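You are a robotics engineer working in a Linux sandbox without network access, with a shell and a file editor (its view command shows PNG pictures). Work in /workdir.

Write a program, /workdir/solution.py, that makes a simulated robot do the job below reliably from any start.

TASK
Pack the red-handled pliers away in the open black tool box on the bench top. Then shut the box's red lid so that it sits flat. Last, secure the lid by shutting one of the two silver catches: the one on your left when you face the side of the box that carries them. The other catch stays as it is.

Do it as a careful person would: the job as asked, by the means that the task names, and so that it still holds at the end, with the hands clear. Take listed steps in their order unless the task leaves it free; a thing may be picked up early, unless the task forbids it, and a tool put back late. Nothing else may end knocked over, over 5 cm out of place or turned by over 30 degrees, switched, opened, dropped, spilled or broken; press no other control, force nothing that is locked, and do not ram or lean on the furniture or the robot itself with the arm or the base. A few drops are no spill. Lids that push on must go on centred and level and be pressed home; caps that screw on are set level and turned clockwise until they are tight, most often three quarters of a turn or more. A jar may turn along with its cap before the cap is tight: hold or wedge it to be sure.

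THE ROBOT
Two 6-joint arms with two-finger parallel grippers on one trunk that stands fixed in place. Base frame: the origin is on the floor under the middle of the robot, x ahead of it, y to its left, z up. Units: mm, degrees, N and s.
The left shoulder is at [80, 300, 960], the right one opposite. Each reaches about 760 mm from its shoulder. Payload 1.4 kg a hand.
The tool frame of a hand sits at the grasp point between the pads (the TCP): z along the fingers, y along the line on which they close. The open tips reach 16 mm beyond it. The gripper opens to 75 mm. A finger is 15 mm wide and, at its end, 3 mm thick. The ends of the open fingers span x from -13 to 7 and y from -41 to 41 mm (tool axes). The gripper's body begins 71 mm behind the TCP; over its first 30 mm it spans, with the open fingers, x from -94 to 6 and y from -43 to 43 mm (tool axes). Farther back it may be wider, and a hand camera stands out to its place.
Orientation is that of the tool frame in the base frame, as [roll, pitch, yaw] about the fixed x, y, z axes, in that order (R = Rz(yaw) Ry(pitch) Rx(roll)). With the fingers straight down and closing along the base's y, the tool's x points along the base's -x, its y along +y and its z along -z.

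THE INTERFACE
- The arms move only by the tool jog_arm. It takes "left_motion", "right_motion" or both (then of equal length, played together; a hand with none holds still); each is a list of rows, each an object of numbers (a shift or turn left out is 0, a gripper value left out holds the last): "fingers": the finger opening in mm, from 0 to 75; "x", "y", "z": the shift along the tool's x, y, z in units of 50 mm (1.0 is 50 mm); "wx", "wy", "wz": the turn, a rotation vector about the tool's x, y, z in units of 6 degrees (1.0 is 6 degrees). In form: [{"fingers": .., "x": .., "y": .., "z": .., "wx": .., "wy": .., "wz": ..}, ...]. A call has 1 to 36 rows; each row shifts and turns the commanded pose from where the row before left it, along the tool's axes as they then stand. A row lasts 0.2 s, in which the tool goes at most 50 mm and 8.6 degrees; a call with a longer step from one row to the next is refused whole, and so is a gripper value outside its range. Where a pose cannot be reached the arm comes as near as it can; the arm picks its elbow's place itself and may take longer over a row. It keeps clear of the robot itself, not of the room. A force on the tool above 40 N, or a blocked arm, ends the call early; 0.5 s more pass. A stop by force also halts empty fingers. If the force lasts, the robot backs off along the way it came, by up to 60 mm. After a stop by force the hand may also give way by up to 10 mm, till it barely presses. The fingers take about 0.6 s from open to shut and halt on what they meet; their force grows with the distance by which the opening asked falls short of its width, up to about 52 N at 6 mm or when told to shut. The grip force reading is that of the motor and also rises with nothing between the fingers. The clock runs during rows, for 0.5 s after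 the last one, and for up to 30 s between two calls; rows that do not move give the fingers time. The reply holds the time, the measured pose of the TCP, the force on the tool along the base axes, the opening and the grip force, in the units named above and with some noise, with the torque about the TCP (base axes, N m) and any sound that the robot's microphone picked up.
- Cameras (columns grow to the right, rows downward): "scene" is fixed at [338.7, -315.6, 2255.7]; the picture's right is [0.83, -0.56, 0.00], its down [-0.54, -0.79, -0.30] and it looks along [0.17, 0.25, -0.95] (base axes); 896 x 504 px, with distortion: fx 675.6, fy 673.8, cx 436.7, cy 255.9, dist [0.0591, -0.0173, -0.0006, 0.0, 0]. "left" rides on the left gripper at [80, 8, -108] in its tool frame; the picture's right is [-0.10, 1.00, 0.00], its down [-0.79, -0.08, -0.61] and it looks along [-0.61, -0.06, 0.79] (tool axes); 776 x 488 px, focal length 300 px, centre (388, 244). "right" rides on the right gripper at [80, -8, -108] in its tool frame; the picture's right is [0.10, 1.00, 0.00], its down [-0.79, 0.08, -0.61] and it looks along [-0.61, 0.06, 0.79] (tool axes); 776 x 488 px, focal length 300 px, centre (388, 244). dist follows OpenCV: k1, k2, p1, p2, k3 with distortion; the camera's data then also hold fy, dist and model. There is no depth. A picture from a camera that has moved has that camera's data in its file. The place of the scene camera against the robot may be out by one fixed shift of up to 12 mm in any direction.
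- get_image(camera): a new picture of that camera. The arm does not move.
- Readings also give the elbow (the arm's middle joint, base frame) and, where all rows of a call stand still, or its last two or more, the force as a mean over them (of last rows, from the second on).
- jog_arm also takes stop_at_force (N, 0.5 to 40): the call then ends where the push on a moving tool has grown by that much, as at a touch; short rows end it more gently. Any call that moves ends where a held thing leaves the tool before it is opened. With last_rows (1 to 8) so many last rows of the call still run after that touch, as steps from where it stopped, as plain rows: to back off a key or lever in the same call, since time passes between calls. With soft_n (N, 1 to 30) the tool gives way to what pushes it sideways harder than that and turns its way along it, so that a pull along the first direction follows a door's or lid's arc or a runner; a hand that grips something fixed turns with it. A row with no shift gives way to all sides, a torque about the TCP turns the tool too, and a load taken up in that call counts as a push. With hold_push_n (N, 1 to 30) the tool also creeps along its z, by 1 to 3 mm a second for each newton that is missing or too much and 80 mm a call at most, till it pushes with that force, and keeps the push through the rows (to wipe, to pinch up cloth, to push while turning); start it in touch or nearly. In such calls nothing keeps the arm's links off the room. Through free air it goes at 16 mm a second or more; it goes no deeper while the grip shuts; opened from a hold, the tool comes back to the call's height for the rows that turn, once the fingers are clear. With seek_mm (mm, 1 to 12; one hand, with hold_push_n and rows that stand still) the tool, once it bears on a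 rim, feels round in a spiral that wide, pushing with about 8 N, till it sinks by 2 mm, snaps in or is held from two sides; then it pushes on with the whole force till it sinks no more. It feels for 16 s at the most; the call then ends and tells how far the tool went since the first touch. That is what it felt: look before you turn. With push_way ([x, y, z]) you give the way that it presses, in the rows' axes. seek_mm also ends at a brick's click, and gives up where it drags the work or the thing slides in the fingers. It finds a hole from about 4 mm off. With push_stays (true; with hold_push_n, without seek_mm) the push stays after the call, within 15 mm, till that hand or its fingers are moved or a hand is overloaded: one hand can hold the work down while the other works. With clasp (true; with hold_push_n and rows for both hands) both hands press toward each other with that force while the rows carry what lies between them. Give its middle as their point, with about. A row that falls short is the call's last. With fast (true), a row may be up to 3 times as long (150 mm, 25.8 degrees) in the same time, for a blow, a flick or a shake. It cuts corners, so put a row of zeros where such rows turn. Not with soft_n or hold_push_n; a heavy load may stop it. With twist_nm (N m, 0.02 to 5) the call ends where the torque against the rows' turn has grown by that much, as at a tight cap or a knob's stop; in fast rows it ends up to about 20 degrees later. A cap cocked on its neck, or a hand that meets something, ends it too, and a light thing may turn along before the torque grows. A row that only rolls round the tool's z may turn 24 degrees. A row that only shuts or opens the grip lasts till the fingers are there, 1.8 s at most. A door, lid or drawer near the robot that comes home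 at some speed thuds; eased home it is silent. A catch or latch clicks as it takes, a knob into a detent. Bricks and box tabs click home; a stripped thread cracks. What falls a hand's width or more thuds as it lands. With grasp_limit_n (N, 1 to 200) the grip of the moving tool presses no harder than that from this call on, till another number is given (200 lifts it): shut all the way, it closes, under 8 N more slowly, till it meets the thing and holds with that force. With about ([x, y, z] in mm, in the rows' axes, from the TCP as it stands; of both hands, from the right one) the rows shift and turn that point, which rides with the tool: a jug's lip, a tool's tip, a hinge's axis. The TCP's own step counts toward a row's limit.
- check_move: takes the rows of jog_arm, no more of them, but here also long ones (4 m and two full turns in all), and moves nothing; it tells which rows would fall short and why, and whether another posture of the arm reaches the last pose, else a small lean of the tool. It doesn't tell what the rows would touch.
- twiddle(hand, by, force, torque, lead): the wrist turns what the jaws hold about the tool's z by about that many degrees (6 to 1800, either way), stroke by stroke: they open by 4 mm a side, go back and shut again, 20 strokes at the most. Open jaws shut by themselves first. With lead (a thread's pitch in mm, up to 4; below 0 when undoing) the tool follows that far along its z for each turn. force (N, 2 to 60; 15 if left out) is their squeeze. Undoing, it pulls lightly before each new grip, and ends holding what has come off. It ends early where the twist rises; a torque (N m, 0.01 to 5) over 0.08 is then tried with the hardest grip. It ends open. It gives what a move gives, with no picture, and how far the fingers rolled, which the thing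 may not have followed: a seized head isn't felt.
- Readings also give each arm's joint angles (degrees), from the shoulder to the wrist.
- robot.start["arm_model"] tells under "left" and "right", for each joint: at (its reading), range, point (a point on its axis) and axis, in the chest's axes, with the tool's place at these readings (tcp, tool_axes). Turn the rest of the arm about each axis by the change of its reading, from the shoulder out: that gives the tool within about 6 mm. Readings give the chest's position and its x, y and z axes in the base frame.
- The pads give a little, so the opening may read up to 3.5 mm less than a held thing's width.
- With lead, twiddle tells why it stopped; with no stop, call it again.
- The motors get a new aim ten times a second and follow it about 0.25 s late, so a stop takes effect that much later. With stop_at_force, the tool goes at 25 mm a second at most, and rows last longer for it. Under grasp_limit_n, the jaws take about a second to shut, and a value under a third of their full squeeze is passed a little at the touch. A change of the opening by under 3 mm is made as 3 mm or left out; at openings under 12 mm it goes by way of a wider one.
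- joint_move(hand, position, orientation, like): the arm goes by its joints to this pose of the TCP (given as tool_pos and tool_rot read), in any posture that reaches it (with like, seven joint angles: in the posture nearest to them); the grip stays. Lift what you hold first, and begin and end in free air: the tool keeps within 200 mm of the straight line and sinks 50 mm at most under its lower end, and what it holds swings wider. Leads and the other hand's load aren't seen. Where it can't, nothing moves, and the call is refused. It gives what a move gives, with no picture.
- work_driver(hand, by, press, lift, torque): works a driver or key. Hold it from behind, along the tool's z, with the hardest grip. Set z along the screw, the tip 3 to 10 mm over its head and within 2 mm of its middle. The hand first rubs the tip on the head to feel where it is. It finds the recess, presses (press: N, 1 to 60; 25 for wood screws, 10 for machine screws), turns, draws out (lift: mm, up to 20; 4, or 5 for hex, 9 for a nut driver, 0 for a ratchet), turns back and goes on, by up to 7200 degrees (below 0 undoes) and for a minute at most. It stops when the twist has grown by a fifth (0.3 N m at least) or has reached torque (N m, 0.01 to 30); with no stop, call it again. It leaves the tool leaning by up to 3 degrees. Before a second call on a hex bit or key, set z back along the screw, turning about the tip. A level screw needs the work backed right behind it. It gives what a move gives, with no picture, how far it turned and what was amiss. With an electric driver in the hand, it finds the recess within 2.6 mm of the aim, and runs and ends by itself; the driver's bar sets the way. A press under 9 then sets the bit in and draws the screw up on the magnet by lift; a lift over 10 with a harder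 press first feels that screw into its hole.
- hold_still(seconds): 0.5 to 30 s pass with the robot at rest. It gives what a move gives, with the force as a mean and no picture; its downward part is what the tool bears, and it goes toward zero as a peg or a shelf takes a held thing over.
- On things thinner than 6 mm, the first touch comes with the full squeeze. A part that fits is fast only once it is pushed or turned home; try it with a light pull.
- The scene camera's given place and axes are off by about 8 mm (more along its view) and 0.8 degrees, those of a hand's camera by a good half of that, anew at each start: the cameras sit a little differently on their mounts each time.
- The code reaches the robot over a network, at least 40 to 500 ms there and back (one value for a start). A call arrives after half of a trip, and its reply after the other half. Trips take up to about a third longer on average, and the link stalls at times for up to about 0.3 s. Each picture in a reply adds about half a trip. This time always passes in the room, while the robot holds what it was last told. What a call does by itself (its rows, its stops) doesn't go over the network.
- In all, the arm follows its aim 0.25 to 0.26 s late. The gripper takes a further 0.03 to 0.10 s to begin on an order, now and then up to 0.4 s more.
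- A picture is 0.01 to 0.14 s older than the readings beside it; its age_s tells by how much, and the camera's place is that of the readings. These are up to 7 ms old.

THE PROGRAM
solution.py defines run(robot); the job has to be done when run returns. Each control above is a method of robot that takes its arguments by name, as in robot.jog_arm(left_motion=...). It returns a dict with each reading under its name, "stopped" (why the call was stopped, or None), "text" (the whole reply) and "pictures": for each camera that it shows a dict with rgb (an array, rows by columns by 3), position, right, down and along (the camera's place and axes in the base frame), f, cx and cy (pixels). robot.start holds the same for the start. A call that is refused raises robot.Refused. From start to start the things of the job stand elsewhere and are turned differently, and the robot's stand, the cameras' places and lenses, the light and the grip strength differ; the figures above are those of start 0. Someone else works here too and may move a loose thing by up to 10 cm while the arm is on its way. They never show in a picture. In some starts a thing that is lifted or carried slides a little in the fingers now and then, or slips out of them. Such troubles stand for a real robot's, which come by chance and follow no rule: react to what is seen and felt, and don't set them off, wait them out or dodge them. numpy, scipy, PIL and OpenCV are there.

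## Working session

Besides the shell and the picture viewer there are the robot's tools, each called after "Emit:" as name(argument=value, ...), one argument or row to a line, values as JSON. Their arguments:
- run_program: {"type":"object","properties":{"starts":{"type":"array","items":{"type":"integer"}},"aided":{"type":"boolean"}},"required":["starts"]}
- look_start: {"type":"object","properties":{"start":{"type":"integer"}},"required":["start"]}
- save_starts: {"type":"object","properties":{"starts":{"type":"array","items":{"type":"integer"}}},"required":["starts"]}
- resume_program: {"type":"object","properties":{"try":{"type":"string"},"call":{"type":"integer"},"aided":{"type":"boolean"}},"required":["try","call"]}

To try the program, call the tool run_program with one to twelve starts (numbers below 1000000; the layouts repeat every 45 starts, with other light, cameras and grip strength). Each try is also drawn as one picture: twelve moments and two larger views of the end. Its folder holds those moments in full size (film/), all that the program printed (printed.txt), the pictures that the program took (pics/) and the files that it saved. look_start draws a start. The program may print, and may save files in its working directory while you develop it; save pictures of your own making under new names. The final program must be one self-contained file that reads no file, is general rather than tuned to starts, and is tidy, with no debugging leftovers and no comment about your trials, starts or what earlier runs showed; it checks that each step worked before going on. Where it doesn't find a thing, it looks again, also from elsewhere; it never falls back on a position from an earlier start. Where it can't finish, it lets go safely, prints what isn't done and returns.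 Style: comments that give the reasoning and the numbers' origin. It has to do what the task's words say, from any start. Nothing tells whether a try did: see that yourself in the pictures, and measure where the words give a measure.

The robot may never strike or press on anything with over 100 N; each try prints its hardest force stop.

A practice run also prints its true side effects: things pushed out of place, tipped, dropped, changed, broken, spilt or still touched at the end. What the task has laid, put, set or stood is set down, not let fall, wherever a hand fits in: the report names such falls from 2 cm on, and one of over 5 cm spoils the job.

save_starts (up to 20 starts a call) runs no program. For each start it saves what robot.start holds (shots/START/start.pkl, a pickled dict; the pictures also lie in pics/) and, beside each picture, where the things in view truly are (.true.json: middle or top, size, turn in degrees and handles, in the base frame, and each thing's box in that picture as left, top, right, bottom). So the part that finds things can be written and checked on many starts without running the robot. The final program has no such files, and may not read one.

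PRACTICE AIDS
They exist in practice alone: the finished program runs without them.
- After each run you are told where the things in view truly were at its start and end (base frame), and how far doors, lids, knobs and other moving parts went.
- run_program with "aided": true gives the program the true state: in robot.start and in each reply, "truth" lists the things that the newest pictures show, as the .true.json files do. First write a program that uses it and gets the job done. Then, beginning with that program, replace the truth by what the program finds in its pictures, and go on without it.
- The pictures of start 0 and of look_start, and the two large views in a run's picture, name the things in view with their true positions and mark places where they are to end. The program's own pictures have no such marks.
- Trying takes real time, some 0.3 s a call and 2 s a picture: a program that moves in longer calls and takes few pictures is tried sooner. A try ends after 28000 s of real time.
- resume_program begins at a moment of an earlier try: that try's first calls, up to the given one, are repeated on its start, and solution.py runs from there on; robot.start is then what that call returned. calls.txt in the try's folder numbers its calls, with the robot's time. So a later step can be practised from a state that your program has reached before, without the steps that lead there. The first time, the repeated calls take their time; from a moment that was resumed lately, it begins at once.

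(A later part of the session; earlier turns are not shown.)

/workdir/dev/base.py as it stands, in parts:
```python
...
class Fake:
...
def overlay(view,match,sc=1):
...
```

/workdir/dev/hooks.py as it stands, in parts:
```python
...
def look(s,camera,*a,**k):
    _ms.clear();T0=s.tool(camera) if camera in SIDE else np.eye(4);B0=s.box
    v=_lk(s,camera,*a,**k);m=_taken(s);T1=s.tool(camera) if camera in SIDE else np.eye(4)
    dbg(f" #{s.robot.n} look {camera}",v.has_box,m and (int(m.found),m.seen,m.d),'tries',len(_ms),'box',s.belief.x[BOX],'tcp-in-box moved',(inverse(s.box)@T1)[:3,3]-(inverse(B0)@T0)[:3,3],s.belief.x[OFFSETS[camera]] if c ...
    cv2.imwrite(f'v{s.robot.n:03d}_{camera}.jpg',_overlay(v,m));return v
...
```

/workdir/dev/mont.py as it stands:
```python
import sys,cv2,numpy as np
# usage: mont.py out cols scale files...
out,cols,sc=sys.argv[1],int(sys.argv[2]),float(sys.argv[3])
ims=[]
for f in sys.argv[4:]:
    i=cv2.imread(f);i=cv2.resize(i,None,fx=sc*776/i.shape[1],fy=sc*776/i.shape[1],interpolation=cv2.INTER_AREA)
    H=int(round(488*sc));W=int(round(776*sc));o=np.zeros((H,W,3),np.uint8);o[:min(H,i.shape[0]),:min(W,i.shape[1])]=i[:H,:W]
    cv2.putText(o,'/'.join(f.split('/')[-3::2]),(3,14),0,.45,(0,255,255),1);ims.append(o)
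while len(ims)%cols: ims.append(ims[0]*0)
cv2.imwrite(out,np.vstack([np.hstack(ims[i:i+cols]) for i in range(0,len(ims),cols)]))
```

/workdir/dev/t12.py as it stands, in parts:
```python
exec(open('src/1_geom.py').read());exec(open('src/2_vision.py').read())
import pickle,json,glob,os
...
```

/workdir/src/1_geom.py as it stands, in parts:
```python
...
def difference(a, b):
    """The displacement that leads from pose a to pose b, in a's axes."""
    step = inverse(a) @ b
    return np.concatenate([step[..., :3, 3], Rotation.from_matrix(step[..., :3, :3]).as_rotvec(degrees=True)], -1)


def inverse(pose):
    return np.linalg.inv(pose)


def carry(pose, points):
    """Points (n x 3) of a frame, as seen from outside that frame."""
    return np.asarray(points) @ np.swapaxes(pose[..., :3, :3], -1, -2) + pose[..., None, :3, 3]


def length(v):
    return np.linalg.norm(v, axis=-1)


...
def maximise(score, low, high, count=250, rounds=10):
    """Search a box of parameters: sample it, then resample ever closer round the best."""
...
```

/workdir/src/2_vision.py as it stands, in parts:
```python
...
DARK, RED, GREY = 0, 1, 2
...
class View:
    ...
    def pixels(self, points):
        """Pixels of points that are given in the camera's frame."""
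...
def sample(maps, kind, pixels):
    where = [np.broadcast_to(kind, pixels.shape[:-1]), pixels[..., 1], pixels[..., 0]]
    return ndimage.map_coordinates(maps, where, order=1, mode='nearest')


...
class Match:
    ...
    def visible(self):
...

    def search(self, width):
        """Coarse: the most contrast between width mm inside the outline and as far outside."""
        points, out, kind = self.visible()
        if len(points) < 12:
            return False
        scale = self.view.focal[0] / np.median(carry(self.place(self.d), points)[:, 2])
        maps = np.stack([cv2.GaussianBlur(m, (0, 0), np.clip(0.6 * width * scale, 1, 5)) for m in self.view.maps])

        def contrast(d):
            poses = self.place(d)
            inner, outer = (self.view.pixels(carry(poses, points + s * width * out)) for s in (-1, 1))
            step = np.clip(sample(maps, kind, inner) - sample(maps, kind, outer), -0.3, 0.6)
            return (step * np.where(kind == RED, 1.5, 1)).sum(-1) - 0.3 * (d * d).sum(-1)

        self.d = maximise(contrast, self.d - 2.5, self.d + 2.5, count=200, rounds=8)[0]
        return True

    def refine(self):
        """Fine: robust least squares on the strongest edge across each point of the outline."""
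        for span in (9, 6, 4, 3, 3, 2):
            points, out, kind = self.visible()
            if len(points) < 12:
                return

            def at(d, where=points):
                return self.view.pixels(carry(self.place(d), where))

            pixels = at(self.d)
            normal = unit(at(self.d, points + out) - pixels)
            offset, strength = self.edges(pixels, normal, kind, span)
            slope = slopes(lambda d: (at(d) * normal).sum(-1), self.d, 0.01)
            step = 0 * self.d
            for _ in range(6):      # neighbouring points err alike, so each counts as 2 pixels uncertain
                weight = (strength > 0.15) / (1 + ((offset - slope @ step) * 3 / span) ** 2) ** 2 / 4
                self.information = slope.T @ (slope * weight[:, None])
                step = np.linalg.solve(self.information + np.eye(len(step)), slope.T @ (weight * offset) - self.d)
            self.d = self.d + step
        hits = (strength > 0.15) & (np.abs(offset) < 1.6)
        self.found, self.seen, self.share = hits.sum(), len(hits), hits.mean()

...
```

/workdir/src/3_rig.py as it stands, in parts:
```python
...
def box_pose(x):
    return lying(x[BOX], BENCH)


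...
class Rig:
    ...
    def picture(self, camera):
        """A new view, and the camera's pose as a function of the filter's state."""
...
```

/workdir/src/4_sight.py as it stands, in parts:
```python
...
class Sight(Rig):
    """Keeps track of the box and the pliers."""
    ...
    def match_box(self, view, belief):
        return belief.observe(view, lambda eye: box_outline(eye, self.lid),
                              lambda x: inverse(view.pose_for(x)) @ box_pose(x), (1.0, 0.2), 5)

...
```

Emit:
run_program(
  starts=[3,15,4],
  aided=true,
)

```text
start 3: the program ran to its end; ended at 120 s after 49 calls; force stops 0; side effects: none; picture: runs/007_start3/film.png
truly, at the start (base frame, mm): pliers middle [578.0, -325.0, 868.0], turned 29.0 degrees; tool box top [668.0, 122.0, 863.0], turned -12.0 degrees; tool box lid middle [704.0, 294.0, 1078.0], turned to 105.0 degrees (shut 0.0, open 105.0); tool box left catch middle [529.0, 5.0, 939.0], turned to 90.0 degrees (shut 0.0, open 90.0); oily hose clamp middle [630.0, -476.0, 866.0], turned 0.0 degrees; rubber mallet middle [600.0, 450.0, 889.0], turned -80.0 degrees; oily hose clamp middle [630.0, -606.0, 866.0], turned 0.0 degrees; tool box middle [668.0, 122.0, 921.0], turned -12.0 degrees; tool box right catch middle [748.0, -41.0, 939.0], turned to 90.0 degrees (shut 0.0, open 90.0)
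truly, at the end (base frame, mm): pliers middle [578.0, -325.0, 868.0], turned 29.0 degrees; tool box top [668.0, 122.0, 863.0], turned -12.0 degrees; tool box lid middle [704.0, 294.0, 1078.0], turned to 105.0 degrees (shut 0.0, open 105.0); tool box left catch middle [529.0, 5.0, 939.0], turned to 90.0 degrees (shut 0.0, open 90.0); rubber mallet middle [600.0, 450.0, 889.0], turned -80.0 degrees; oily hose clamp middle [630.0, -476.0, 866.0], turned 0.0 degrees
truly, parts that move: tool box lid turns from 0 (shut) to 105 (open) degrees: 105 at the start, 105 to 105 on the way, 105 at the end; tool box left catch turns from 0 (shut) to 90 (open) degrees: 90 at the start, 90 to 90 on the way, 90 at the end; tool box right catch turns from 0 (shut) to 90 (open) degrees: 90 at the start, 90 to 90 on the way, 90 at the end; vice jaw slides from 0 (shut) to 80 (open) mm: -0 at the start, -0 to -0 on the way, -0 at the end; vice screw bar turns from 0 (shut) to 200 (open) degrees: -0 at the start, -0 to -0 on the way, -0 at the end

start 15: the program ran to its end; ended at 100 s after 44 calls; force stops 0; side effects: none; picture: runs/007_start15/film.png
truly, at the start (base frame, mm): pliers middle [670.0, -211.0, 868.0], turned -120.0 degrees; tool box top [710.0, -2.0, 863.0], turned 0.0 degrees; tool box lid middle [710.0, 173.0, 1078.0], turned to 105.0 degrees (shut 0.0, open 105.0); tool box left catch middle [598.0, -145.0, 939.0], turned to 90.0 degrees (shut 0.0, open 90.0); rubber mallet middle [650.0, 450.0, 889.0], turned -80.0 degrees; oily hose clamp middle [680.0, -476.0, 866.0], turned 0.0 degrees; oily hose clamp middle [680.0, -606.0, 866.0], turned 0.0 degrees; tool box middle [710.0, -2.0, 921.0], turned 0.0 degrees
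truly, at the end (base frame, mm): pliers middle [670.0, -211.0, 868.0], turned -120.0 degrees; tool box top [710.0, -2.0, 863.0], turned 0.0 degrees; tool box lid middle [710.0, 173.0, 1078.0], turned to 105.0 degrees (shut 0.0, open 105.0); tool box left catch middle [598.0, -145.0, 939.0], turned to 90.0 degrees (shut 0.0, open 90.0); rubber mallet middle [650.0, 450.0, 889.0], turned -80.0 degrees; oily hose clamp middle [680.0, -476.0, 866.0], turned 0.0 degrees
truly, parts that move: tool box lid turns from 0 (shut) to 105 (open) degrees: 105 at the start, 105 to 105 on the way, 105 at the end; tool box left catch turns from 0 (shut) to 90 (open) degrees: 90 at the start, 90 to 90 on the way, 90 at the end; tool box right catch turns from 0 (shut) to 90 (open) degrees: 90 at the start, 90 to 90 on the way, 90 at the end

start 4: the program ran to its end; ended at 88 s after 46 calls; force stops 0; side effects: none; picture: runs/007_start4/film.png
truly, at the start (base frame, mm): pliers middle [736.0, -249.0, 868.0], turned 96.0 degrees; tool box top [660.0, -19.0, 863.0], turned 0.0 degrees; tool box lid middle [660.0, 156.0, 1078.0], turned to 105.0 degrees (shut 0.0, open 105.0); tool box left catch middle [548.0, -162.0, 939.0], turned to 90.0 degrees (shut 0.0, open 90.0); rubber mallet middle [600.0, 300.0, 889.0], turned -80.0 degrees; vice screw bar middle [415.0, 650.0, 906.0], turned to -0.0 degrees (shut 0.0, open 200.0); vice jaw middle [490.0, 650.0, 930.0], slid to -0.0 (shut 0.0, open 80.0); tool box middle [660.0, -19.0, 921.0], turned 0.0 degrees; tool box right catch middle [772.0, -162.0, 939.0], turned to 90.0 degrees (shut 0.0, open 90.0); oily hose clamp middle [630.0, -626.0, 866.0], turned 0.0 degrees; steel angle bracket middle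 [810.0, 301.0, 885.0], turned -70.0 degrees
truly, at the end (base frame, mm): pliers middle [736.0, -249.0, 868.0], turned 96.0 degrees; tool box top [660.0, -19.0, 863.0], turned 0.0 degrees; tool box lid middle [660.0, 156.0, 1078.0], turned to 105.0 degrees (shut 0.0, open 105.0); tool box left catch middle [548.0, -162.0, 939.0], turned to 90.0 degrees (shut 0.0, open 90.0); vice screw bar middle [415.0, 650.0, 906.0], turned to -0.0 degrees (shut 0.0, open 200.0); rubber mallet middle [600.0, 300.0, 889.0], turned -80.0 degrees; vice jaw middle [490.0, 650.0, 930.0], slid to -0.0 (shut 0.0, open 80.0)
truly, parts that move: tool box lid turns from 0 (shut) to 105 (open) degrees: 105 at the start, 105 to 105 on the way, 105 at the end; tool box left catch turns from 0 (shut) to 90 (open) degrees: 90 at the start, 90 to 90 on the way, 90 at the end; vice screw bar turns from 0 (shut) to 200 (open) degrees: -0 at the start, -0 to -0 on the way, -0 at the end; vice jaw slides from 0 (shut) to 80 (open) mm: -0 at the start, -0 to -0 on the way, -0 at the end; tool box right catch turns from 0 (shut) to 90 (open) degrees: 90 at the start, 90 to 90 on the way, 90 at the end
```

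```bash
cd /workdir; for s in 3 15; do cut -c1-190 runs/007_start$s/dbg.txt; done; grep -E "look|mount" runs/007_start4/dbg.txt | cut -c1-190; python3 dev/mont.py pics/a.png 3 0.62 runs/007_start3/v*_left.jpg runs/007_start3/v*_right.jpg
```

```text
 #1 look scene True (130, 152, array([ 1.9,  0.4, -1. ,  0.2,  0.5,  0.9])) tries 7 box [650.3 125.2 -11.5] tcp-in-box moved [-612.3 -252.1    0. ] 
   #2 t=3 l to [282.9 300.2 999.6] err [-2.2 -0.4 -0.4] dq [ 0.1 -0.1  0.3  0.2  0.   0.1] F [0.2, -0.9, -2.8] w 75.0 
   #3 t=6 r to [ 377.  -303.1  994.1] err [-1.2  0.4 -1.8] dq [0.1 0.2 0.3 0.1 0.  0.1] F [-4.1, -0.4, -2.9] w 75.0 
 #4 look scene True (130, 152, array([-0.1, -0. , -0.1,  0.2,  0.3,  0. ])) tries 1 box [652.1 124.  -11.4] tcp-in-box moved [-2.2  1.2  0. ] 
   #5 grip left (75.0,) {} -> 75.0 0.1
   #6 t=12 l to [ 431.1  187.9 1140.5] err [-0.  -0.5 -0.8] dq [ 0.1  0.   0.1 -0.1  0.   0.1] F [-4.6, 5.7, -6.4] w 75.0 
 #7 look left True (82, 144, array([-0.4,  0.6, -1.9,  0.2,  0.8,  0.5])) tries 1 box [663.7 121.1 -11.4] tcp-in-box moved [-5.7 -4.4 13.6] [ 0.2 -0.8 -0.8 -2.5 -0.6  0.2]
   #8 t=17 l to [ 455.7  232.8 1170. ] err [ 0.1 -1.  -0.6] dq [ 0.2  0.1 -0.1  0.1  0.1 -0.1] F [-0.9, -1.1, 0.2] w 75.0 
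 #9 look left True (86, 118, array([ 2.4, -0.6,  0.5, -0.3, -0.1, -1.5])) tries 15 box [673.  109.4 -10.3] tcp-in-box moved [-11.7  12.8  -2. ] [ 0.5 -0.8 -0.6 -1.9 -0.2  0.6]
   #10 t=24 l to [ 456.   397.2 1118.7] err [ 0.3 -0.9  2. ] dq [ 0.2 -0.5  0.3 -0.6  0.3  0.3] F [-0.6, -2.2, -1.9] w 75.0 
 #11 look left True (165, 212, array([ 0.8, -1.1,  0.8, -2.7,  0.9, -0.5])) tries 1 box [686. 114. -11.] tcp-in-box moved [-12.   -4.6  -1.1] [ 0.4 -0.7 -0.3 -3.5  0.9 -0.4]
 mount left True 69 72 [ 2.6 -0.1 -4.3 -0.1 -0.1  0.1] [ 0.3 -0.6  0.  -3.8  0.9 -0.8] [0.5 0.5 0.7 0.5 0.3 0.6]
   #12 t=30 l to [ 556.2  138.9 1065.3] err [-2.3  0.9  0.7] dq [ 0.  -0.2  0.   0.6  0.1  0.1] F [-5.2, 3.5, -2.7] w 75.0 
 #13 look left True (90, 110, array([-1.8,  0.5, -1.1, -0.8, -1.1, -0.4])) tries 1 box [685.4 117.9 -11.4] tcp-in-box moved [ 1.5 -2.2  2.9] [ 0.5 -0.7 -0.3 -3.9  1.2 -0.6]
   #14 t=32 l to [ 556.9  144.7 1063.7] err [ 0.2 -1.5 -1.8] dq [ 0.2  0.3 -0.2  0.1  0.1  0.1] F [3.3, -3.4, 3.4] w 75.0 
   #15 t=34 l to [ 556.9  144.7 1063.7] err [ 0.5 -0.6 -1.8] dq [ 0.1  0.3 -0.2  0.1  0.1  0.1] F [2.0, -2.2, 0.9] w 75.0 
   #16 t=35 l to [ 556.9  144.7 1063.7] err [ 0.4 -0.4 -1.8] dq [ 0.   0.3 -0.1  0.1  0.1  0. ] F [2.9, -2.2, 1.2] w 75.0 
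   #17 t=37 l to [ 556.9  144.7 1063.7] err [-0.2 -0.  -0.3] dq [-0.  -0.5  1.1 -0.9 -0.   0. ] F [2.9, -1.2, 0.7] w 75.0 
   #18 t=42 l to [ 542.    76.3 1101.5] err [-0.9  0.9  1.1] dq [-0.  -0.2  0.1  0.2  0.   0.1] F [-5.0, 5.2, -2.6] w 75.0 
 #19 look left True (59, 69, array([-0.7,  1.2, -0.1, -0.4, -0.1, -0.1])) tries 1 box [686.5 118.5 -11.5] tcp-in-box moved [ 0.3 -2.4 -0.7] [ 0.6 -0.5 -0.4 -4.2  1.2 -0.7]
   #20 t=44 l to [ 550.3   76.7 1103.8] err [-1.4  0.5  1.1] dq [ 0.1 -0.2  0.1  0.2  0.1  0.2] F [-5.0, 3.6, -2.7] w 75.0 
   #21 t=46 l to [ 550.3   76.7 1103.8] err [ 1.7 -1.9  1. ] dq [ 0.   0.   0.  -0.8 -0.2 -0.3] F [3.6, -4.4, 3.7] w 75.0 
   #22 t=47 l to [ 550.3   76.7 1103.8] err [-0.1  0.2 -3.2] dq [-0.   0.1  0.4  0.  -0.  -0.1] F [-1.2, 1.0, -0.2] w 75.0 
   #23 t=49 l to [ 550.3   76.7 1103.8] err [-0.6  0.8 -0.8] dq [-0.   0.1 -0.2  0.6 -0.1 -0. ] F [0.4, -0.2, 0.1] w 75.0 
   #24 t=56 l to [ 270.  340. 1010.] err [-1.5 -0.7 -0.9] dq [ 0.1 -0.2  0.3  0.1  0.   0.2] F [2.9, 0.5, 1.3] w 75.0 
   #25 grip right (75.0,) {} -> 75.0 0.2
   #26 t=61 r to [ 409.8 -141.3 1192.1] err [ 0.3 -1.1 -0.2] dq [-0.2 -0.3  0.5 -0.4 -0.   0.1] F [1.7, -0.9, -0.6] w 75.0 
 #27 look right True (115, 131, array([-0.4, -0.9,  0.3,  0. , -0.1, -0.3])) tries 1 box [685.6 116.6 -11.7] tcp-in-box moved [5.9 6.3 5. ] [ 0.   0.2 -0.1 -1.8 -0.7 -0.2]
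   #28 t=66 r to [ 449.5  127.1 1120.8] err [ 0.8 -0.2  3. ] dq [-0.2 -0.9  1.1 -1.2 -0.5 -0.3] F [-0.5, 0.4, 0.8] w 75.0 
 #29 look right True (75, 101, array([-1.2,  1.2,  2.8,  0.7,  0.5, -1. ])) tries 1 box [686.4 121.1 -11.4] tcp-in-box moved [12.5 -6.8 -8. ] [-1.6  0.6  0.  -1.4 -2.5 -1.8]
   #30 t=70 r to [ 524.4 -103.8 1155.8] err [ 2.2  1.2 -2.4] dq [ 0.1  0.6 -0.4 -0.1  0.1  0.1] F [2.7, 0.8, 0.7] w 75.0 
 #31 look right True (74, 123, array([ 0.4, -0.6, -0.5,  0.1, -0.3, -0. ])) tries 1 box [686.  120.4 -11.4] tcp-in-box moved [-1.3 -0.8  1.6] [-1.6  0.3 -0.1 -1.  -2.4 -1.8]
 mount right False 49 72 [ 1.4  2.4 11.8 -0.4 -0.3 -0.4] [-1.6  0.3 -0.1 -1.  -2.4 -1.8] [0.3 0.5 0.8 0.7 0.4 0.6]
   #32 t=76 r to [ 410.8 -199.5 1185.8] err [ 1.8  0.3 -2.2] dq [ 0.2  0.8 -0.8  0.7  0.5 -0.4] F [2.8, -1.7, 2.1] w 75.0 
 #33 look right True (136, 164, array([-0.4, -0.4, -0.9, -0.3, -0.3,  0.5])) tries 1 box [685.7 119.9 -11.5] tcp-in-box moved [2.  0.  0.4] [-1.8  0.5 -0.2 -1.2 -2.7 -1.7]
   #34 t=85 r to [ 400.6  117.9 1165.1] err [1.6 0.9 0.5] dq [-0.1  0.4 -0.6 -0.3 -0.   0.1] F [1.8, 6.6, 4.6] w 75.0 
 #35 look right True (70, 119, array([-0.4,  0.7, -0.6, -0.1,  0.2,  0.1])) tries 1 box [685.7 119.8 -11.5] tcp-in-box moved [ 0.  -0.8  0.9] [-1.8  0.5 -0.3 -1.  -2.4 -1.7]
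   #37 t=95 r to [ 513.1 -147.7 1154.4] err [ 0.2 -0.4 -2.7] dq [-0.   0.1  0.4  0.2  0.1  0.2] F [3.7, -0.7, 2.3] w 75.0 
 #38 look right True (104, 124, array([ 0. , -0.3,  0.3,  0.1, -0.8, -0.2])) tries 1 box [685.3 119.  -11.6] tcp-in-box moved [ 1.   0.8 -0.3] [-1.7  0.6 -0.3 -1.  -2.4 -1.5]
 mount right True 67 72 [-2.6  4.5  8.  -0.3  0.1  0. ] [-1.9  0.6 -0.6 -0.5 -2.5 -1.9] [0.2 0.4 0.8 0.6 0.2 0.5]
   #39 t=99 r to [ 535.8 -110.7 1082.2] err [ 0.4 -1.3 -5.9] dq [-0.2  0.8 -0.2  0.6 -0.1 -0. ] F [-0.3, -0.2, -2.9] w 75.0 
 #40 look right True (141, 178, array([-1.2,  0.5, -0.1, -0.2, -0.9,  0.5])) tries 1 box [683.6 115.6 -11.8] tcp-in-box moved [ 1.  -0.5  0.9] [-2.   0.7 -0.9 -0.4 -2.4 -1.7]
   #41 t=102 r to [ 532.4 -106.2 1074.1] err [ 1.7 -1.3 -4.6] dq [-0.2  0.8 -0.4  0.3 -0.3 -0.3] F [2.0, -0.7, 0.1] w 75.0 
   #42 t=103 r to [ 532.4 -106.2 1074.1] err [ 0.3  0.5 -0.3] dq [ 0.1  0.1 -0.2  0.1  0.4  0.1] F [5.9, -0.1, 2.0] w 75.0 
   #43 t=108 r to [ 554.   -42.7 1153.4] err [-0.7 -2.1  0.4] dq [-0.1  0.1 -0.4  0.7  0.1  0. ] F [-2.6, -3.7, -4.3] w 75.0 
 #44 look right True (69, 109, array([ 0.9, -0.1,  0.4,  0.2, -0.2, -0.2])) tries 1 box [683.4 115.2 -11.9] tcp-in-box moved [-0.4  0.4 -1.1] [-2.1  0.7 -0.9 -0.2 -2.6 -1.8]
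   #45 t=111 r to [ 556.4  -48.8 1146. ] err [ 0.5  0.7 -4.4] dq [ 0.1  0.1  0.6 -0.3  0.3  0.1] F [4.6, 3.9, 3.7] w 75.0 
   #46 t=112 r to [ 556.4  -48.8 1146. ] err [-0.9 -0.4  2.8] dq [-0.   0.  -0.7  0.6 -0.1 -0.1] F [-1.2, -0.1, -1.1] w 75.0 
   #47 t=114 r to [ 556.4  -48.8 1146. ] err [ 0.8 -0.2  0.1] dq [-0.1 -0.1  0.4 -0.4 -0.3 -0.1] F [4.6, 3.7, 3.1] w 75.0 
   #48 t=120 r to [ 270. -340. 1010.] err [ 0.1 -0.5  0.7] dq [-0.   0.3 -0.4  0.4  0.1  0. ] F [2.0, 1.0, 1.9] w 75.0 
 #49 look scene True (90, 146, array([ 0. ,  2. ,  0.2, -0.2,  0.1, -0.6])) tries 1 box [684.2 114.8 -12. ] tcp-in-box moved [-0.4 -0.9  0. ] 
 #49 pliers True (79, 92) [ 570.  -334.4   28.9] [([578.0, -325.0, 868.0], 29.0)]
 #49 truth [('pliers', None, [578.0, -325.0, 868.0], 29.0, 1), ('ol box lid', 105.0, [704.0, 294.0, 1078.0], None, None), ('left catch', 90.0, [529.0, 5.0, 939.0], None, None)]
 #1 look scene True (118, 156, array([ 0.8,  0.1, -0.7,  0.2,  0.2,  2.4])) tries 7 box [696.6   5.3  -1.2] tcp-in-box moved [-696.4  -19.8    0. ] 
   #2 t=4 l to [377.4 297.8 995.8] err [-0.7 -0.2 -2.4] dq [ 0.   0.4  0.2  0.1  0.  -0.1] F [-0.1, 0.2, -1.7] w 75.0 
   #3 t=6 r to [ 379.  -299.8  994.3] err [-0.7  0.5 -2. ] dq [0.1 0.3 0.2 0.1 0.  0.1] F [0.6, -0.4, -2.6] w 75.0 
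 #4 look scene True (123, 165, array([-0. , -0. , -0.1,  0.2,  0.1,  0.1])) tries 1 box [697.4   4.9  -1.2] tcp-in-box moved [-0.7  0.9  0. ] 
   #5 grip left (75.0,) {} -> 75.0 0.0
   #6 t=12 l to [ 411.8  173.7 1172.5] err [-0.9  0.1 -3.5] dq [ 0.  -0.4  1.2 -0.5  0.   0.2] F [3.0, -0.6, 3.8] w 75.0 
 #7 look left True (169, 239, array([ 0.9, -0.3, -1.3,  0.6,  0.6,  1.3])) tries 1 box [705.5  -9.9  -0.6] tcp-in-box moved [-11.3  14.6   1.7] [-0.  -0.5 -0.1  0.6 -1.7 -0.3]
   #8 t=18 l to [ 477.    39.9 1148.6] err [-1.2 -0.   0.9] dq [ 0.1  0.  -0.5  0.7 -0.3  0.1] F [-1.1, 2.6, -2.1] w 75.0 
 #9 look left True (98, 110, array([ 0.3,  0.6, -0.4,  0. , -0.2, -0.3])) tries 1 box [706.8  -8.3  -0.6] tcp-in-box moved [-1.5 -2.8 -1.4] [ 0.1 -0.3  0.   0.4 -1.5 -0.1]
   #10 t=22 l to [ 510.4  297.3 1141.6] err [0.3 0.5 0.1] dq [ 0.1  0.1 -0.2  0.1  0.3  0.1] F [-3.9, -2.2, -3.4] w 75.0 
 #11 look left True (101, 166, array([-0.1, -0.3,  0.3,  0.1,  0.3, -0.2])) tries 1 box [707.2  -8.1  -0.6] tcp-in-box moved [ 0.6  0.2 -1. ] [ 0.1 -0.2  0.1  0.2 -1.4 -0.1]
 mount left True 69 72 [ 1.6 -1.  -7.4 -0.1 -0.  -0.1] [ 0.2 -0.2 -0.1  0.2 -1.3 -0.1] [0.4 0.4 0.7 0.5 0.3 0.5]
   #12 t=28 l to [ 508.1   60.3 1129. ] err [0.3 0.6 1.1] dq [-0.2 -0.4  0.4 -0.4 -0.4 -0.1] F [1.6, 0.0, 2.1] w 75.0 
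 #13 look left True (110, 120, array([-0.1,  0.3,  0.7, -0.6, -0.4,  0.1])) tries 1 box [708.5  -9.   -0.5] tcp-in-box moved [ 0.3 -0.6 -0.6] [ 0.2 -0.1 -0.1  0.2 -1.4 -0.2]
   #14 t=30 l to [ 515.1   66.2 1128. ] err [ 1.   0.2 -3. ] dq [-0.1  0.3 -0.   0.1 -0.2 -0. ] F [1.4, -1.8, 1.4] w 75.0 
   #15 t=32 l to [ 515.1   66.2 1128. ] err [ 0.2 -1.4 -1.1] dq [ 0.1  0.1  0.1 -0.2  0.1 -0. ] F [2.7, -1.4, 0.6] w 75.0 
   #16 t=34 l to [ 515.1   66.2 1128. ] err [-0.6  0.9 -0.6] dq [-0.  -0.2  0.5 -0.1  0.1 -0. ] F [-0.7, 1.1, -1.7] w 75.0 
   #17 t=38 l to [ 547.3   24.7 1109.3] err [-0.   1.   1.2] dq [-0.1 -0.3  0.3 -0.2 -0.3  0.1] F [0.5, 0.0, 1.1] w 75.0 
 #18 look left True (90, 98, array([ 0. ,  1.3, -0.4, -0.1,  0.1, -0.4])) tries 1 box [708.9  -8.9  -0.5] tcp-in-box moved [-0.3 -1.2  0. ] [ 0.2  0.  -0.2  0.1 -1.5 -0.2]
   #19 t=40 l to [ 555.8   25.1 1112.5] err [-0.5  1.   1.8] dq [-0.1 -0.3  0.   0.2 -0.2 -0.1] F [-4.5, 3.8, -3.1] w 75.0 
   #20 t=42 l to [ 555.8   25.1 1112.5] err [-0.  -1.1  0.5] dq [ 0.1  0.1 -0.3  0.1  0.   0. ] F [-4.5, 4.5, -2.8] w 75.0 
   #21 t=48 l to [ 270.  340. 1010.] err [-0.8  1.5 -0.2] dq [-0.3 -0.   0.1  0.1 -0.  -0.7] F [2.6, -0.5, 0.9] w 75.0 
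   #22 grip right (75.0,) {} -> 75.0 0.2
   #23 t=53 r to [ 450.3 -212.6 1145.1] err [ 1.2 -0.4  0.1] dq [ 0.   0.4 -0.8  0.6  0.3 -0.3] F [-1.1, 1.1, -2.9] w 75.0 
 #24 look right True (115, 145, array([0.4, 0.4, 1.4, 0.8, 0.5, 0.3])) tries 1 box [708.5 -10.1  -0.6] tcp-in-box moved [ -0.4   1.  -12.1] [ 0.4  0.5  0.7  0.9  1.8 -1.3]
   #25 t=61 r to [ 471.4   27.4 1142.3] err [-0.2 -0.5 -2.5] dq [-0.1  0.   0.2  0.3 -0.3  0.1] F [0.6, -1.7, -0.5] w 75.0 
 #26 look right True (104, 127, array([-0.3,  1. ,  1. ,  1.1, -0.6, -0. ])) tries 1 box [707.2 -11.6  -0.7] tcp-in-box moved [ 5.1 -4.3 -3.1] [-0.4  0.6  0.6  2.1  1.2 -2.6]
   #27 t=66 r to [ 524.2 -238.7 1148.7] err [-0.4  1.1 -5.7] dq [ 0.1  0.5  0.1  0.5  0.  -0. ] F [2.8, 0.1, -0.1] w 75.0 
 #28 look right True (107, 140, array([ 1.1, -0.3, -0.4,  0.1, -0.1, -0. ])) tries 1 box [707.4 -11.2  -0.7] tcp-in-box moved [-4.  -0.2  2.7] [-0.4  0.2  0.4  2.8  1.1 -2.6]
 mount right True 67 72 [-3.4 -4.   7.3  0.   0.  -0.1] [-0.5  0.2  0.6  2.7  1.  -2.6] [0.2 0.4 0.7 0.5 0.2 0.5]
   #29 t=70 r to [ 551.8 -132.3 1070.7] err [-0.7 -2.6  1. ] dq [-0.3 -0.  -0.4  0.7 -0.  -0.2] F [-2.7, -2.0, -0.6] w 75.0 
 #30 look right True (68, 108, array([-1.2,  0.8,  0. , -0.3, -0.2,  0.6])) tries 1 box [706.7 -12.5  -0.8] tcp-in-box moved [ 0.6 -0.8  0.3] [-0.5  0.1  0.5  2.7  1.4 -2.5]
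   #31 t=72 r to [ 549.  -129.2 1067.2] err [ 1.2 -1.9 -1.8] dq [-0.2  0.6 -0.9  0.8  0.1  0.1] F [5.0, -0.4, 2.1] w 75.0 
   #32 t=74 r to [ 549.  -129.2 1067.2] err [-0.   1.1 -2. ] dq [ 0.1  0.   0.4 -0.3  0.1  0. ] F [6.2, 1.8, 2.2] w 75.0 
   #33 t=76 r to [ 549.  -129.2 1067.2] err [-0.7 -0.4 -1.8] dq [-0.  -0.   0.3  0.   0.1  0. ] F [0.0, 0.9, -2.7] w 75.0 
   #34 t=77 r to [ 549.  -129.2 1067.2] err [-0.6  0.1 -0.7] dq [-0.1  0.   0.1  0.  -0.4  0.1] F [0.1, 0.3, -2.0] w 75.0 
   #35 t=82 r to [ 564.6  -80.2 1132.3] err [ 0.6 -0.8 -4.4] dq [-0.1  0.3  0.2  0.2  0.  -0.1] F [-0.8, -0.6, -0.7] w 75.0 
 #36 look right False (58, 128, array([ 0.6,  0.1,  0.6,  0.4, -0.2,  0.1])) tries 15 box [706.7 -12.5  -0.8] tcp-in-box moved [0. 0. 0.] [-0.5  0.1  0.5  2.7  1.4 -2.5]
   #37 t=86 r to [ 567.9  -87.1 1122.4] err [ 0.3  2.5 -5.2] dq [ 0.1  0.6 -0.2  0.2 -0.4  0.1] F [6.4, 4.6, 4.1] w 75.0 
   #38 t=87 r to [ 567.9  -87.1 1122.4] err [ 0.3 -1.  -1.1] dq [-0.1  0.1 -0.   0.1  0.1  0. ] F [-1.5, -0.3, -2.3] w 75.0 
   #39 t=89 r to [ 567.9  -87.1 1122.4] err [-0.6  0.2  1.8] dq [ 0.1 -0.1 -0.1  0.1  0.1  0.1] F [-5.4, -3.6, -6.7] w 75.0 
   #40 t=91 r to [ 567.9  -87.1 1122.4] err [ 1.4 -0.1 -3.2] dq [-0.1 -0.1  1.  -0.7  0.  -0.5] F [-6.6, -3.3, -6.6] w 75.0 
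   #41 t=92 r to [ 567.9  -87.1 1122.4] err [-1.6  0.6  5.1] dq [ 0.1 -0.3 -0.5  0.2 -0.2  0.1] F [0.9, -0.3, 0.6] w 75.0 
   #42 t=94 r to [ 567.9  -87.1 1122.4] err [ 0.6 -1.6 -2.4] dq [-0.1 -0.3  1.1 -0.7  0.3  0.1] F [2.4, 1.8, 3.1] w 75.0 
   #43 t=99 r to [ 270. -340. 1010.] err [-1.3 -0.8  0.8] dq [-0.3  0.1 -0.3  0.5 -0.1 -0.6] F [2.9, 0.3, 2.1] w 75.0 
 #44 look scene True (127, 172, array([ 0. ,  0. , -0. , -0.1,  0.1, -0.1])) tries 1 box [706.7 -12.5  -0.8] tcp-in-box moved [-0. -0.  0.] 
 #44 pliers True (76, 92) [ 666.2 -229.8  238.8] [([670.0, -211.0, 868.0], -120.0)]
 #44 truth [('pliers', None, [670.0, -211.0, 868.0], -120.0, 1), ('ol box lid', 105.0, [710.0, 173.0, 1078.0], None, None), ('left catch', 90.0, [598.0, -145.0, 939.0], None, None)]
 #1 look scene True (190, 197, array([ 0.1,  0.1, -0.3,  0.2,  0.3,  0.1])) tries 14 box [662.8 -26.6   0.4] tcp-in-box moved [-662.6   30.8    0. ] 
 #4 look scene True (190, 197, array([ 0. ,  0. , -0. ,  0.1,  0.3,  0. ])) tries 1 box [664.4 -26.7   0.4] tcp-in-box moved [-1.6  0.4  0. ] 
 #7 look left True (110, 194, array([-0.6, -0.2,  1. , -1. ,  0.2, -0.8])) tries 1 box [659.7 -17.7   0.3] tcp-in-box moved [ 6.8 -5.  -1.8] [ 0.   0.4  0.3  0.1  1.8 -1.6]
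 #9 look left True (106, 107, array([-1. ,  0.2, -1.1, -0.1, -0.2,  0.2])) tries 1 box [655.7 -10.3   0.5] tcp-in-box moved [ 1.  -5.4  3.9] [ 0.3 -0.1  0.3  0.6  2.1 -1.4]
 #11 look left True (89, 102, array([ 1.1,  0.2,  0.4, -0.6,  0.4, -0.3])) tries 1 box [657.4  -9.3   0.7] tcp-in-box moved [-3.7 -1.2  0.7] [ 0.5 -0.5  0.3  1.1  2.5 -1.3]
 mount left True 69 72 [ 0.6 -4.4  5.8  0.1 -0.1  0.1] [ 0.5 -0.5  0.3  1.1  2.6 -1.2] [0.5 0.4 0.6 0.5 0.3 0.5]
 #13 look left True (93, 106, array([-0.6, -1.1,  0.3,  0.5,  0.1,  0.1])) tries 1 box [658.5 -10.2   0.6] tcp-in-box moved [0.4 1.5 0. ] [ 0.4 -0.5  0.3  1.3  2.8 -1.2]
 #18 look left True (51, 65, array([-0.6,  0.9, -0.5, -0.1, -0.2, -0.2])) tries 1 box [658.3 -10.    0.6] tcp-in-box moved [ 0.2 -0.9  0.7] [ 0.5 -0.6  0.3  1.1  2.7 -1.2]
 #28 look right True (93, 127, array([ 0.2, -0.8,  0.9,  0.2, -0.6,  0.5])) tries 1 box [656.7 -13.4   0.4] tcp-in-box moved [ 0.9  6.6 -0.3] [ 0.5  0.2  0.2  0.3 -0.5  0.8]
 #30 look right True (101, 111, array([-1.4,  1.1, -0.3, -0.1, -0.3,  0.3])) tries 1 box [656.6 -13.1   0.4] tcp-in-box moved [ 0.3 -4.9 -0.4] [ 0.2 -0.1  0.2  0.8  0.4  0.6]
 #32 look right True (90, 122, array([-0.6, -1. ,  0.2,  0.5, -0.3,  0.2])) tries 1 box [656.2 -13.9   0.3] tcp-in-box moved [-0.2  0.8  2.5] [ 0.2 -0.3  0.1  0.9  0.3  0.7]
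 mount right True 65 72 [ 0.8 -6.1  9.3  0.2  0.5  0.2] [ 0.1 -0.5  0.1  1.2  0.2  0.6] [0.3 0.5 0.8 0.6 0.3 0.5]
 #34 look right True (72, 106, array([-0.4,  0.4,  0.2, -0.2, -0.5,  0.4])) tries 1 box [656.  -14.1   0.3] tcp-in-box moved [ 0.5 -0.3 -0.3] [ 0.1 -0.5  0.   1.2  0.4  0.8]
 #38 look right True (51, 98, array([ 0.3, -0.2, -0.7,  0. ,  0.4,  0.1])) tries 8 box [655.9 -14.3   0.3] tcp-in-box moved [-0.4 -0.   0.8] [ 0.  -0.6  0.   1.3  0.3  0.7]
 #46 look scene True (190, 197, array([ 0. , -0.1, -0. ,  0.3,  0.4,  0.2])) tries 1 box [656.  -14.2   0.3] tcp-in-box moved [-0.   0.1  0. ] 
```

View /workdir/pics/a.png

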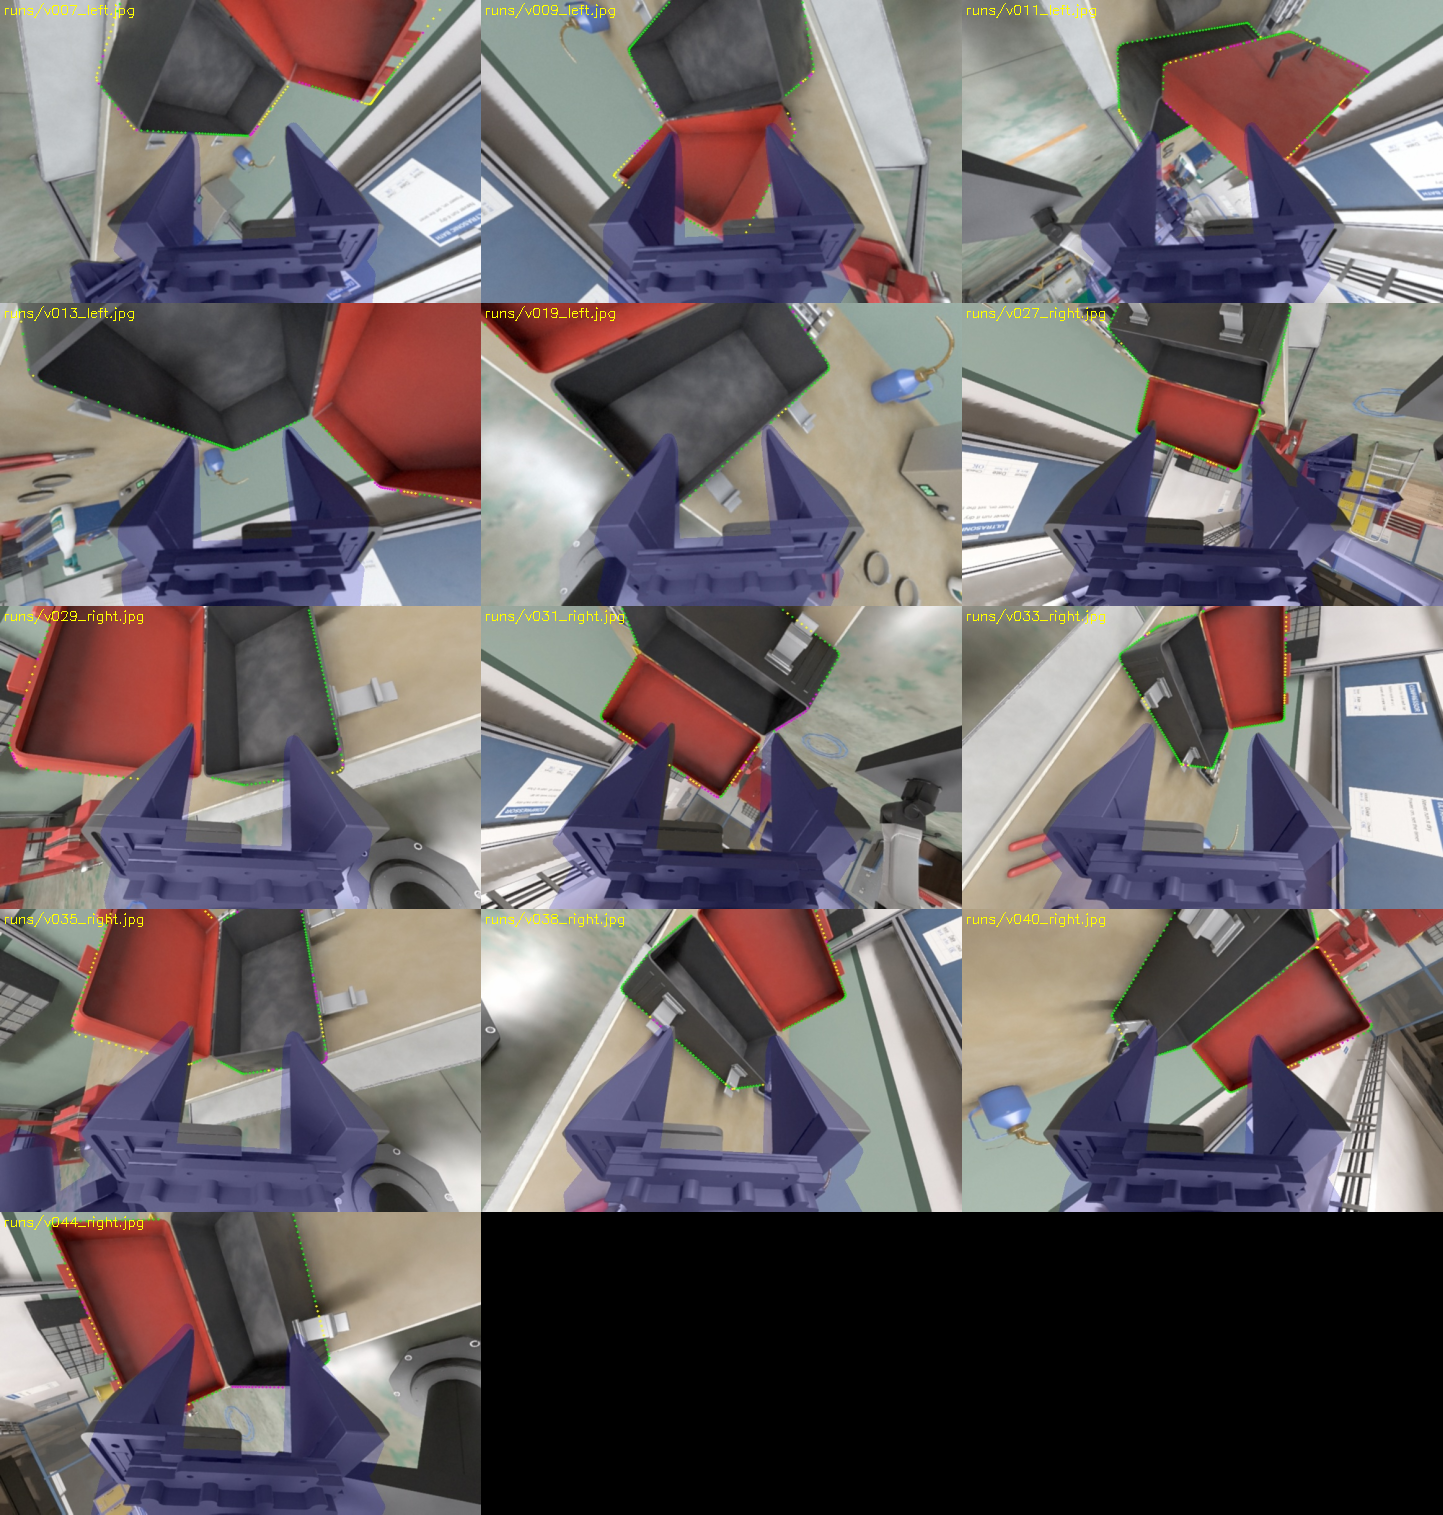

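```bash
cd /workdir; python3 - <<'E'
s=open('src/2_vision.py').read()
a=s.index('    def search(self, width):');b=s.index('    def refine(self):')
s=s[:a]+'''    def search(self, width):
        """Coarse: the most contrast between so many mm inside the outline and as far outside."""
        points, out, kind = self.visible()
        if len(points) < 12:
            return False
        scale = self.view.focal[0] / np.median(carry(self.place(self.d), points)[:, 2])

        def best(width, centre, extent):
            maps = np.stack([cv2.GaussianBlur(m, (0, 0), np.clip(0.6 * width * scale, 1, 9)) for m in self.view.maps])

            def contrast(d):
                poses = self.place(d)
                inner, outer = (self.view.pixels(carry(poses, points + s * width * out)) for s in (-1, 1))
                step = np.clip(sample(maps, kind, inner) - sample(maps, kind, outer), -0.3, 0.6)
                return (step * np.where(kind == RED, 1.5, 1)).sum(-1) - 0.3 * (d * d).sum(-1)

            return maximise(contrast, centre - extent, centre + extent, 200, 8)

        # A wide band finds the outline from farther off, but other things can mislead it.
        tries = best(width, self.d, 2.5), best(width, best(2.5 * width, self.d, 3)[0], 0.8)
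        self.d = max(tries, key=lambda found: found[1])[0]
        return True

'''+s[b:]
open('src/2_vision.py','w').write(s)
E
cat > dev/t21.py <<'E'
exec(open('dev/base.py').read())
class Rep:
    def __init__(s,n): s.start=Fake(n).start
    def get_image(s,camera): return dict(pictures={camera:s.pic})
bad=0;n=0;ims=[]
for s in (4,11,5):
    L=pickle.load(open(f'runs/006_start{s}/log.pkl','rb'));P=[l for l in L if 'pic' in l]
    rb=Rep(s);r=Sight(rb);V=[]
    for l in P:
        rb.pic=l['pic'];r.reading=l['state']
        if l['cam']=='scene': r.look('scene');b0=r.belief
        else: V.append((l['cam'],r.picture(l['cam'])))
    first=[r.match_box(v,b0) for h,v in V];b=b0
    for i in np.argsort([-m.share*m.found for m,_ in first]):
        m,nb=r.match_box(V[i][1],b)
        if m.share>.6: b=nb
    for (h,v),(m0,b1) in zip(V,first):
        m,b2=r.match_box(v,b);e=difference(inverse(box_pose(b2.x))@v.pose_for(b2.x),inverse(box_pose(b1.x))@v.pose_for(b1.x));n+=1
        e2=difference(inverse(box_pose(b2.x))@v.pose_for(b2.x),inverse(box_pose(b.x))@v.pose_for(b.x))
        if length(e[:3])>12 or m.share<.65:
            bad+=length(e[:3])>12;print(s,h,'first',m0.found,m0.seen,'final',m.found,m.seen,e,m.d);ims.append(cv2.resize(overlay(v,m),None,fx=.66,fy=.66,interpolation=cv2.INTER_AREA))
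print(bad,n)
ims=(ims+[0*ims[0]]*12)[:12];cv2.imwrite('pics/a.png',np.vstack([np.hstack(ims[i:i+3]) for i in range(0,12,3)]))
E
timeout 500 python3 dev/t21.py
```

```text
4 left first 140 184 final 116 185 [-6.5 -2.3  2.6  0.1  0.7 -0.1] [-0.   0.3  0.5 -0.2  0.1  0.3]
4 left first 82 160 final 72 163 [ 4.5 -1.5 11.8 -0.1  0.2 -0.8] [ 0.  -0.9  1.3  1.1 -0.6 -0.4]
4 left first 127 165 final 89 173 [-1.6 -2.1  2.  -0.1  0.7 -0.6] [-0.9 -0.4 -0.3  0.1 -0.7  0.3]
4 left first 128 189 final 107 191 [-2.3 -3.1  6.3 -0.5  0.6 -0.6] [-0.1 -0.5  0.3  0.3 -0.2  0.1]
4 left first 141 212 final 137 211 [-3.3 -3.8  0.4 -0.3  0.3 -0.3] [-0.4  0.8 -0.4 -0.  -0.   0.3]
4 left first 74 105 final 56 105 [ 1.2 -3.9 -2.2 -0.1  0.2 -0.7] [-0.2 -0.3  0.   0.2 -0.2 -0.2]
4 right first 66 108 final 29 107 [ 3.  11.6  2.3  1.8 -0.   0. ] [ 0.3  0.  -0.2 -0.   0.   0. ]
4 right first 102 131 final 102 130 [ 3.1 14.3  2.7  1.4 -0.  -0.4] [-0.1  0.3  0.  -0.1 -0.2  0.1]
4 right first 57 75 final 58 75 [ 10.4   2.8 -12.1  -0.   -1.   -0.7] [-0.2  0.9  0.5  0.1  0.1  0.4]
4 right first 124 158 final 122 158 [ 0.5 15.9  0.5  0.9 -0.1 -0.9] [ 0.6 -0.6 -1.1  0.3  0.3  0.1]
4 right first 64 78 final 48 78 [-2.8 -2.1 -3.4 -0.4  0.2 -1.1] [-0.1  0.4 -0.4 -0.2  0.1  0. ]
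11 left first 160 199 final 120 196 [ 1.4  5.1 -1.1  0.5  0.1  0.2] [-0.4 -0.7  0.7  0.4 -0.5 -0.4]
11 left first 83 122 final 73 122 [-10.    1.2   3.6  -0.5   0.4   1.6] [-0.2  0.6 -0.7 -0.1  0.1  0.4]
11 right first 107 164 final 112 165 [-14.2   3.3   4.4   0.1   1.4   0. ] [-0.2  0.2 -0.2  0.   0.1 -0.2]
11 right first 114 168 final 116 168 [-18.1   4.4   3.7   0.4   1.6   0.4] [-0.1 -0.3 -0.7  0.1  0.3 -0.3]
11 right first 73 87 final 72 88 [-19.4  -3.6  15.5   0.    1.6   0.5] [-0.2  0.8 -0.  -0.3  0.2  0.3]
11 right first 48 88 final 74 97 [-12.3 -25.2  15.7  -1.    0.8   1.8] [-0.2 -0.   0.6  0.4 -0.  -0. ]
11 right first 79 100 final 69 104 [-12.3   4.6  19.4   1.    1.4   0.2] [-0.1 -0.8  0.1  0.2 -0.   0.3]
11 right first 103 112 final 109 112 [-10.    6.8   2.5   0.9   1.1  -0.2] [ 0.   0.2 -0.5  1.4 -0.1  0.2]
11 right first 84 116 final 79 116 [-13.2  -7.7  -5.7  -0.7   1.2   0.1] [-0.2 -0.1  0.2  0.5  0.1 -0.3]
11 right first 144 166 final 130 167 [-11.2 -10.9   3.9  -0.6   0.6   0.3] [-0.3  0.7  1.3 -0.3  0.1  0.2]
11 right first 84 130 final 82 133 [-11.5  -9.6  10.   -0.3   0.9   0.2] [-0.  -0.2  0.8  0.1 -0.3 -0.4]
11 right first 88 118 final 85 123 [-16.    4.8  21.2   0.4   2.    0.1] [ 0.1 -0.6 -0.1  0.4  0.1 -0.3]
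11 right first 61 90 final 58 92 [-14.2  -3.8  18.6   0.1   1.8   0.2] [-0.2 -0.   0.5  0.  -0.2  0.2]
5 left first 52 124 final 39 121 [ -7.4 -18.9  10.1  -1.2   2.   -1.6] [-0.4  0.8 -0.1 -0.2 -0.4  0.4]
5 left first 93 112 final 70 113 [ 1.9  4.6 -0.9  0.5 -0.7  0.3] [-0.9 -0.2 -0.5 -0.1 -0.4  0.4]
5 left first 107 137 final 83 136 [ 3.2  1.8 -2.2  0.5 -0.7 -0.2] [-0.3  0.3 -0.5 -0.2  0.4  0.2]
5 left first 84 111 final 90 113 [13.1 -4.9 13.7 -0.5 -0.3 -0.8] [-0.2  0.4 -0.4 -0.7  0.6  0.7]
5 right first 71 112 final 51 109 [-27.1  15.1 -17.6   0.7   2.4   0.4] [-0.6  0.  -0.3 -0.1 -0.2  0.2]
5 right first 55 76 final 42 78 [-8.1  3.7 13.7  1.4  1.1 -0.3] [ 0.2 -0.2 -0.   0.3  0.1 -0.3]
5 right first 102 142 final 116 143 [-24.8   8.4   0.3   0.9   2.3   0.1] [ 0.4 -0.5  0.   0.6  0.5 -0.3]
5 right first 102 133 final 63 128 [-21.2 -14.9  -5.6  -1.2   2.9   1.6] [ 0.7 -0.3  1.9  0.5  0.1 -0.3]
5 right first 68 101 final 63 101 [-29.4   0.3  -3.2   0.7   3.3  -0.2] [-0.5 -0.1 -0.1  0.2 -0.1  0.1]
5 right first 98 140 final 47 136 [ -4.1  -0.8 -11.4   0.5   1.1   0.2] [-0.5 -0.3  0.2  0.3 -0.1  0.1]
5 right first 125 156 final 127 155 [ -4.6 -25.7  -6.7  -1.3  -0.1   1.7] [-0.1  0.2 -0.5 -0.2 -0.1  0.6]
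5 right first 123 184 final 123 184 [-28.1  17.8  -4.6   1.5   2.5   0.3] [-0.4  0.1  0.1  0.4 -0.3  0.5]
5 right first 67 88 final 74 94 [-25.2  11.9 -19.5   0.8   2.8   0.5] [ 0.2  0.2 -0.1 -0.4 -0.  -0. ]
5 right first 130 170 final 88 132 [-30.9  -6.2   1.4  -0.3   3.1   0.3] [ 0.3 -0.   0.6  0.3 -0.  -0.2]
5 right first 93 114 final 105 118 [-36.4  -6.2  12.8  -0.1   2.7   1. ] [-0.3  0.1 -0.7 -0.2 -0.1  0.1]
5 right first 46 129 final 83 133 [ -8.3 -32.3   1.6  -2.6   0.9  -0.3] [ 0.6 -0.5  0.4  0.4  0.1 -0.4]
30 84
```

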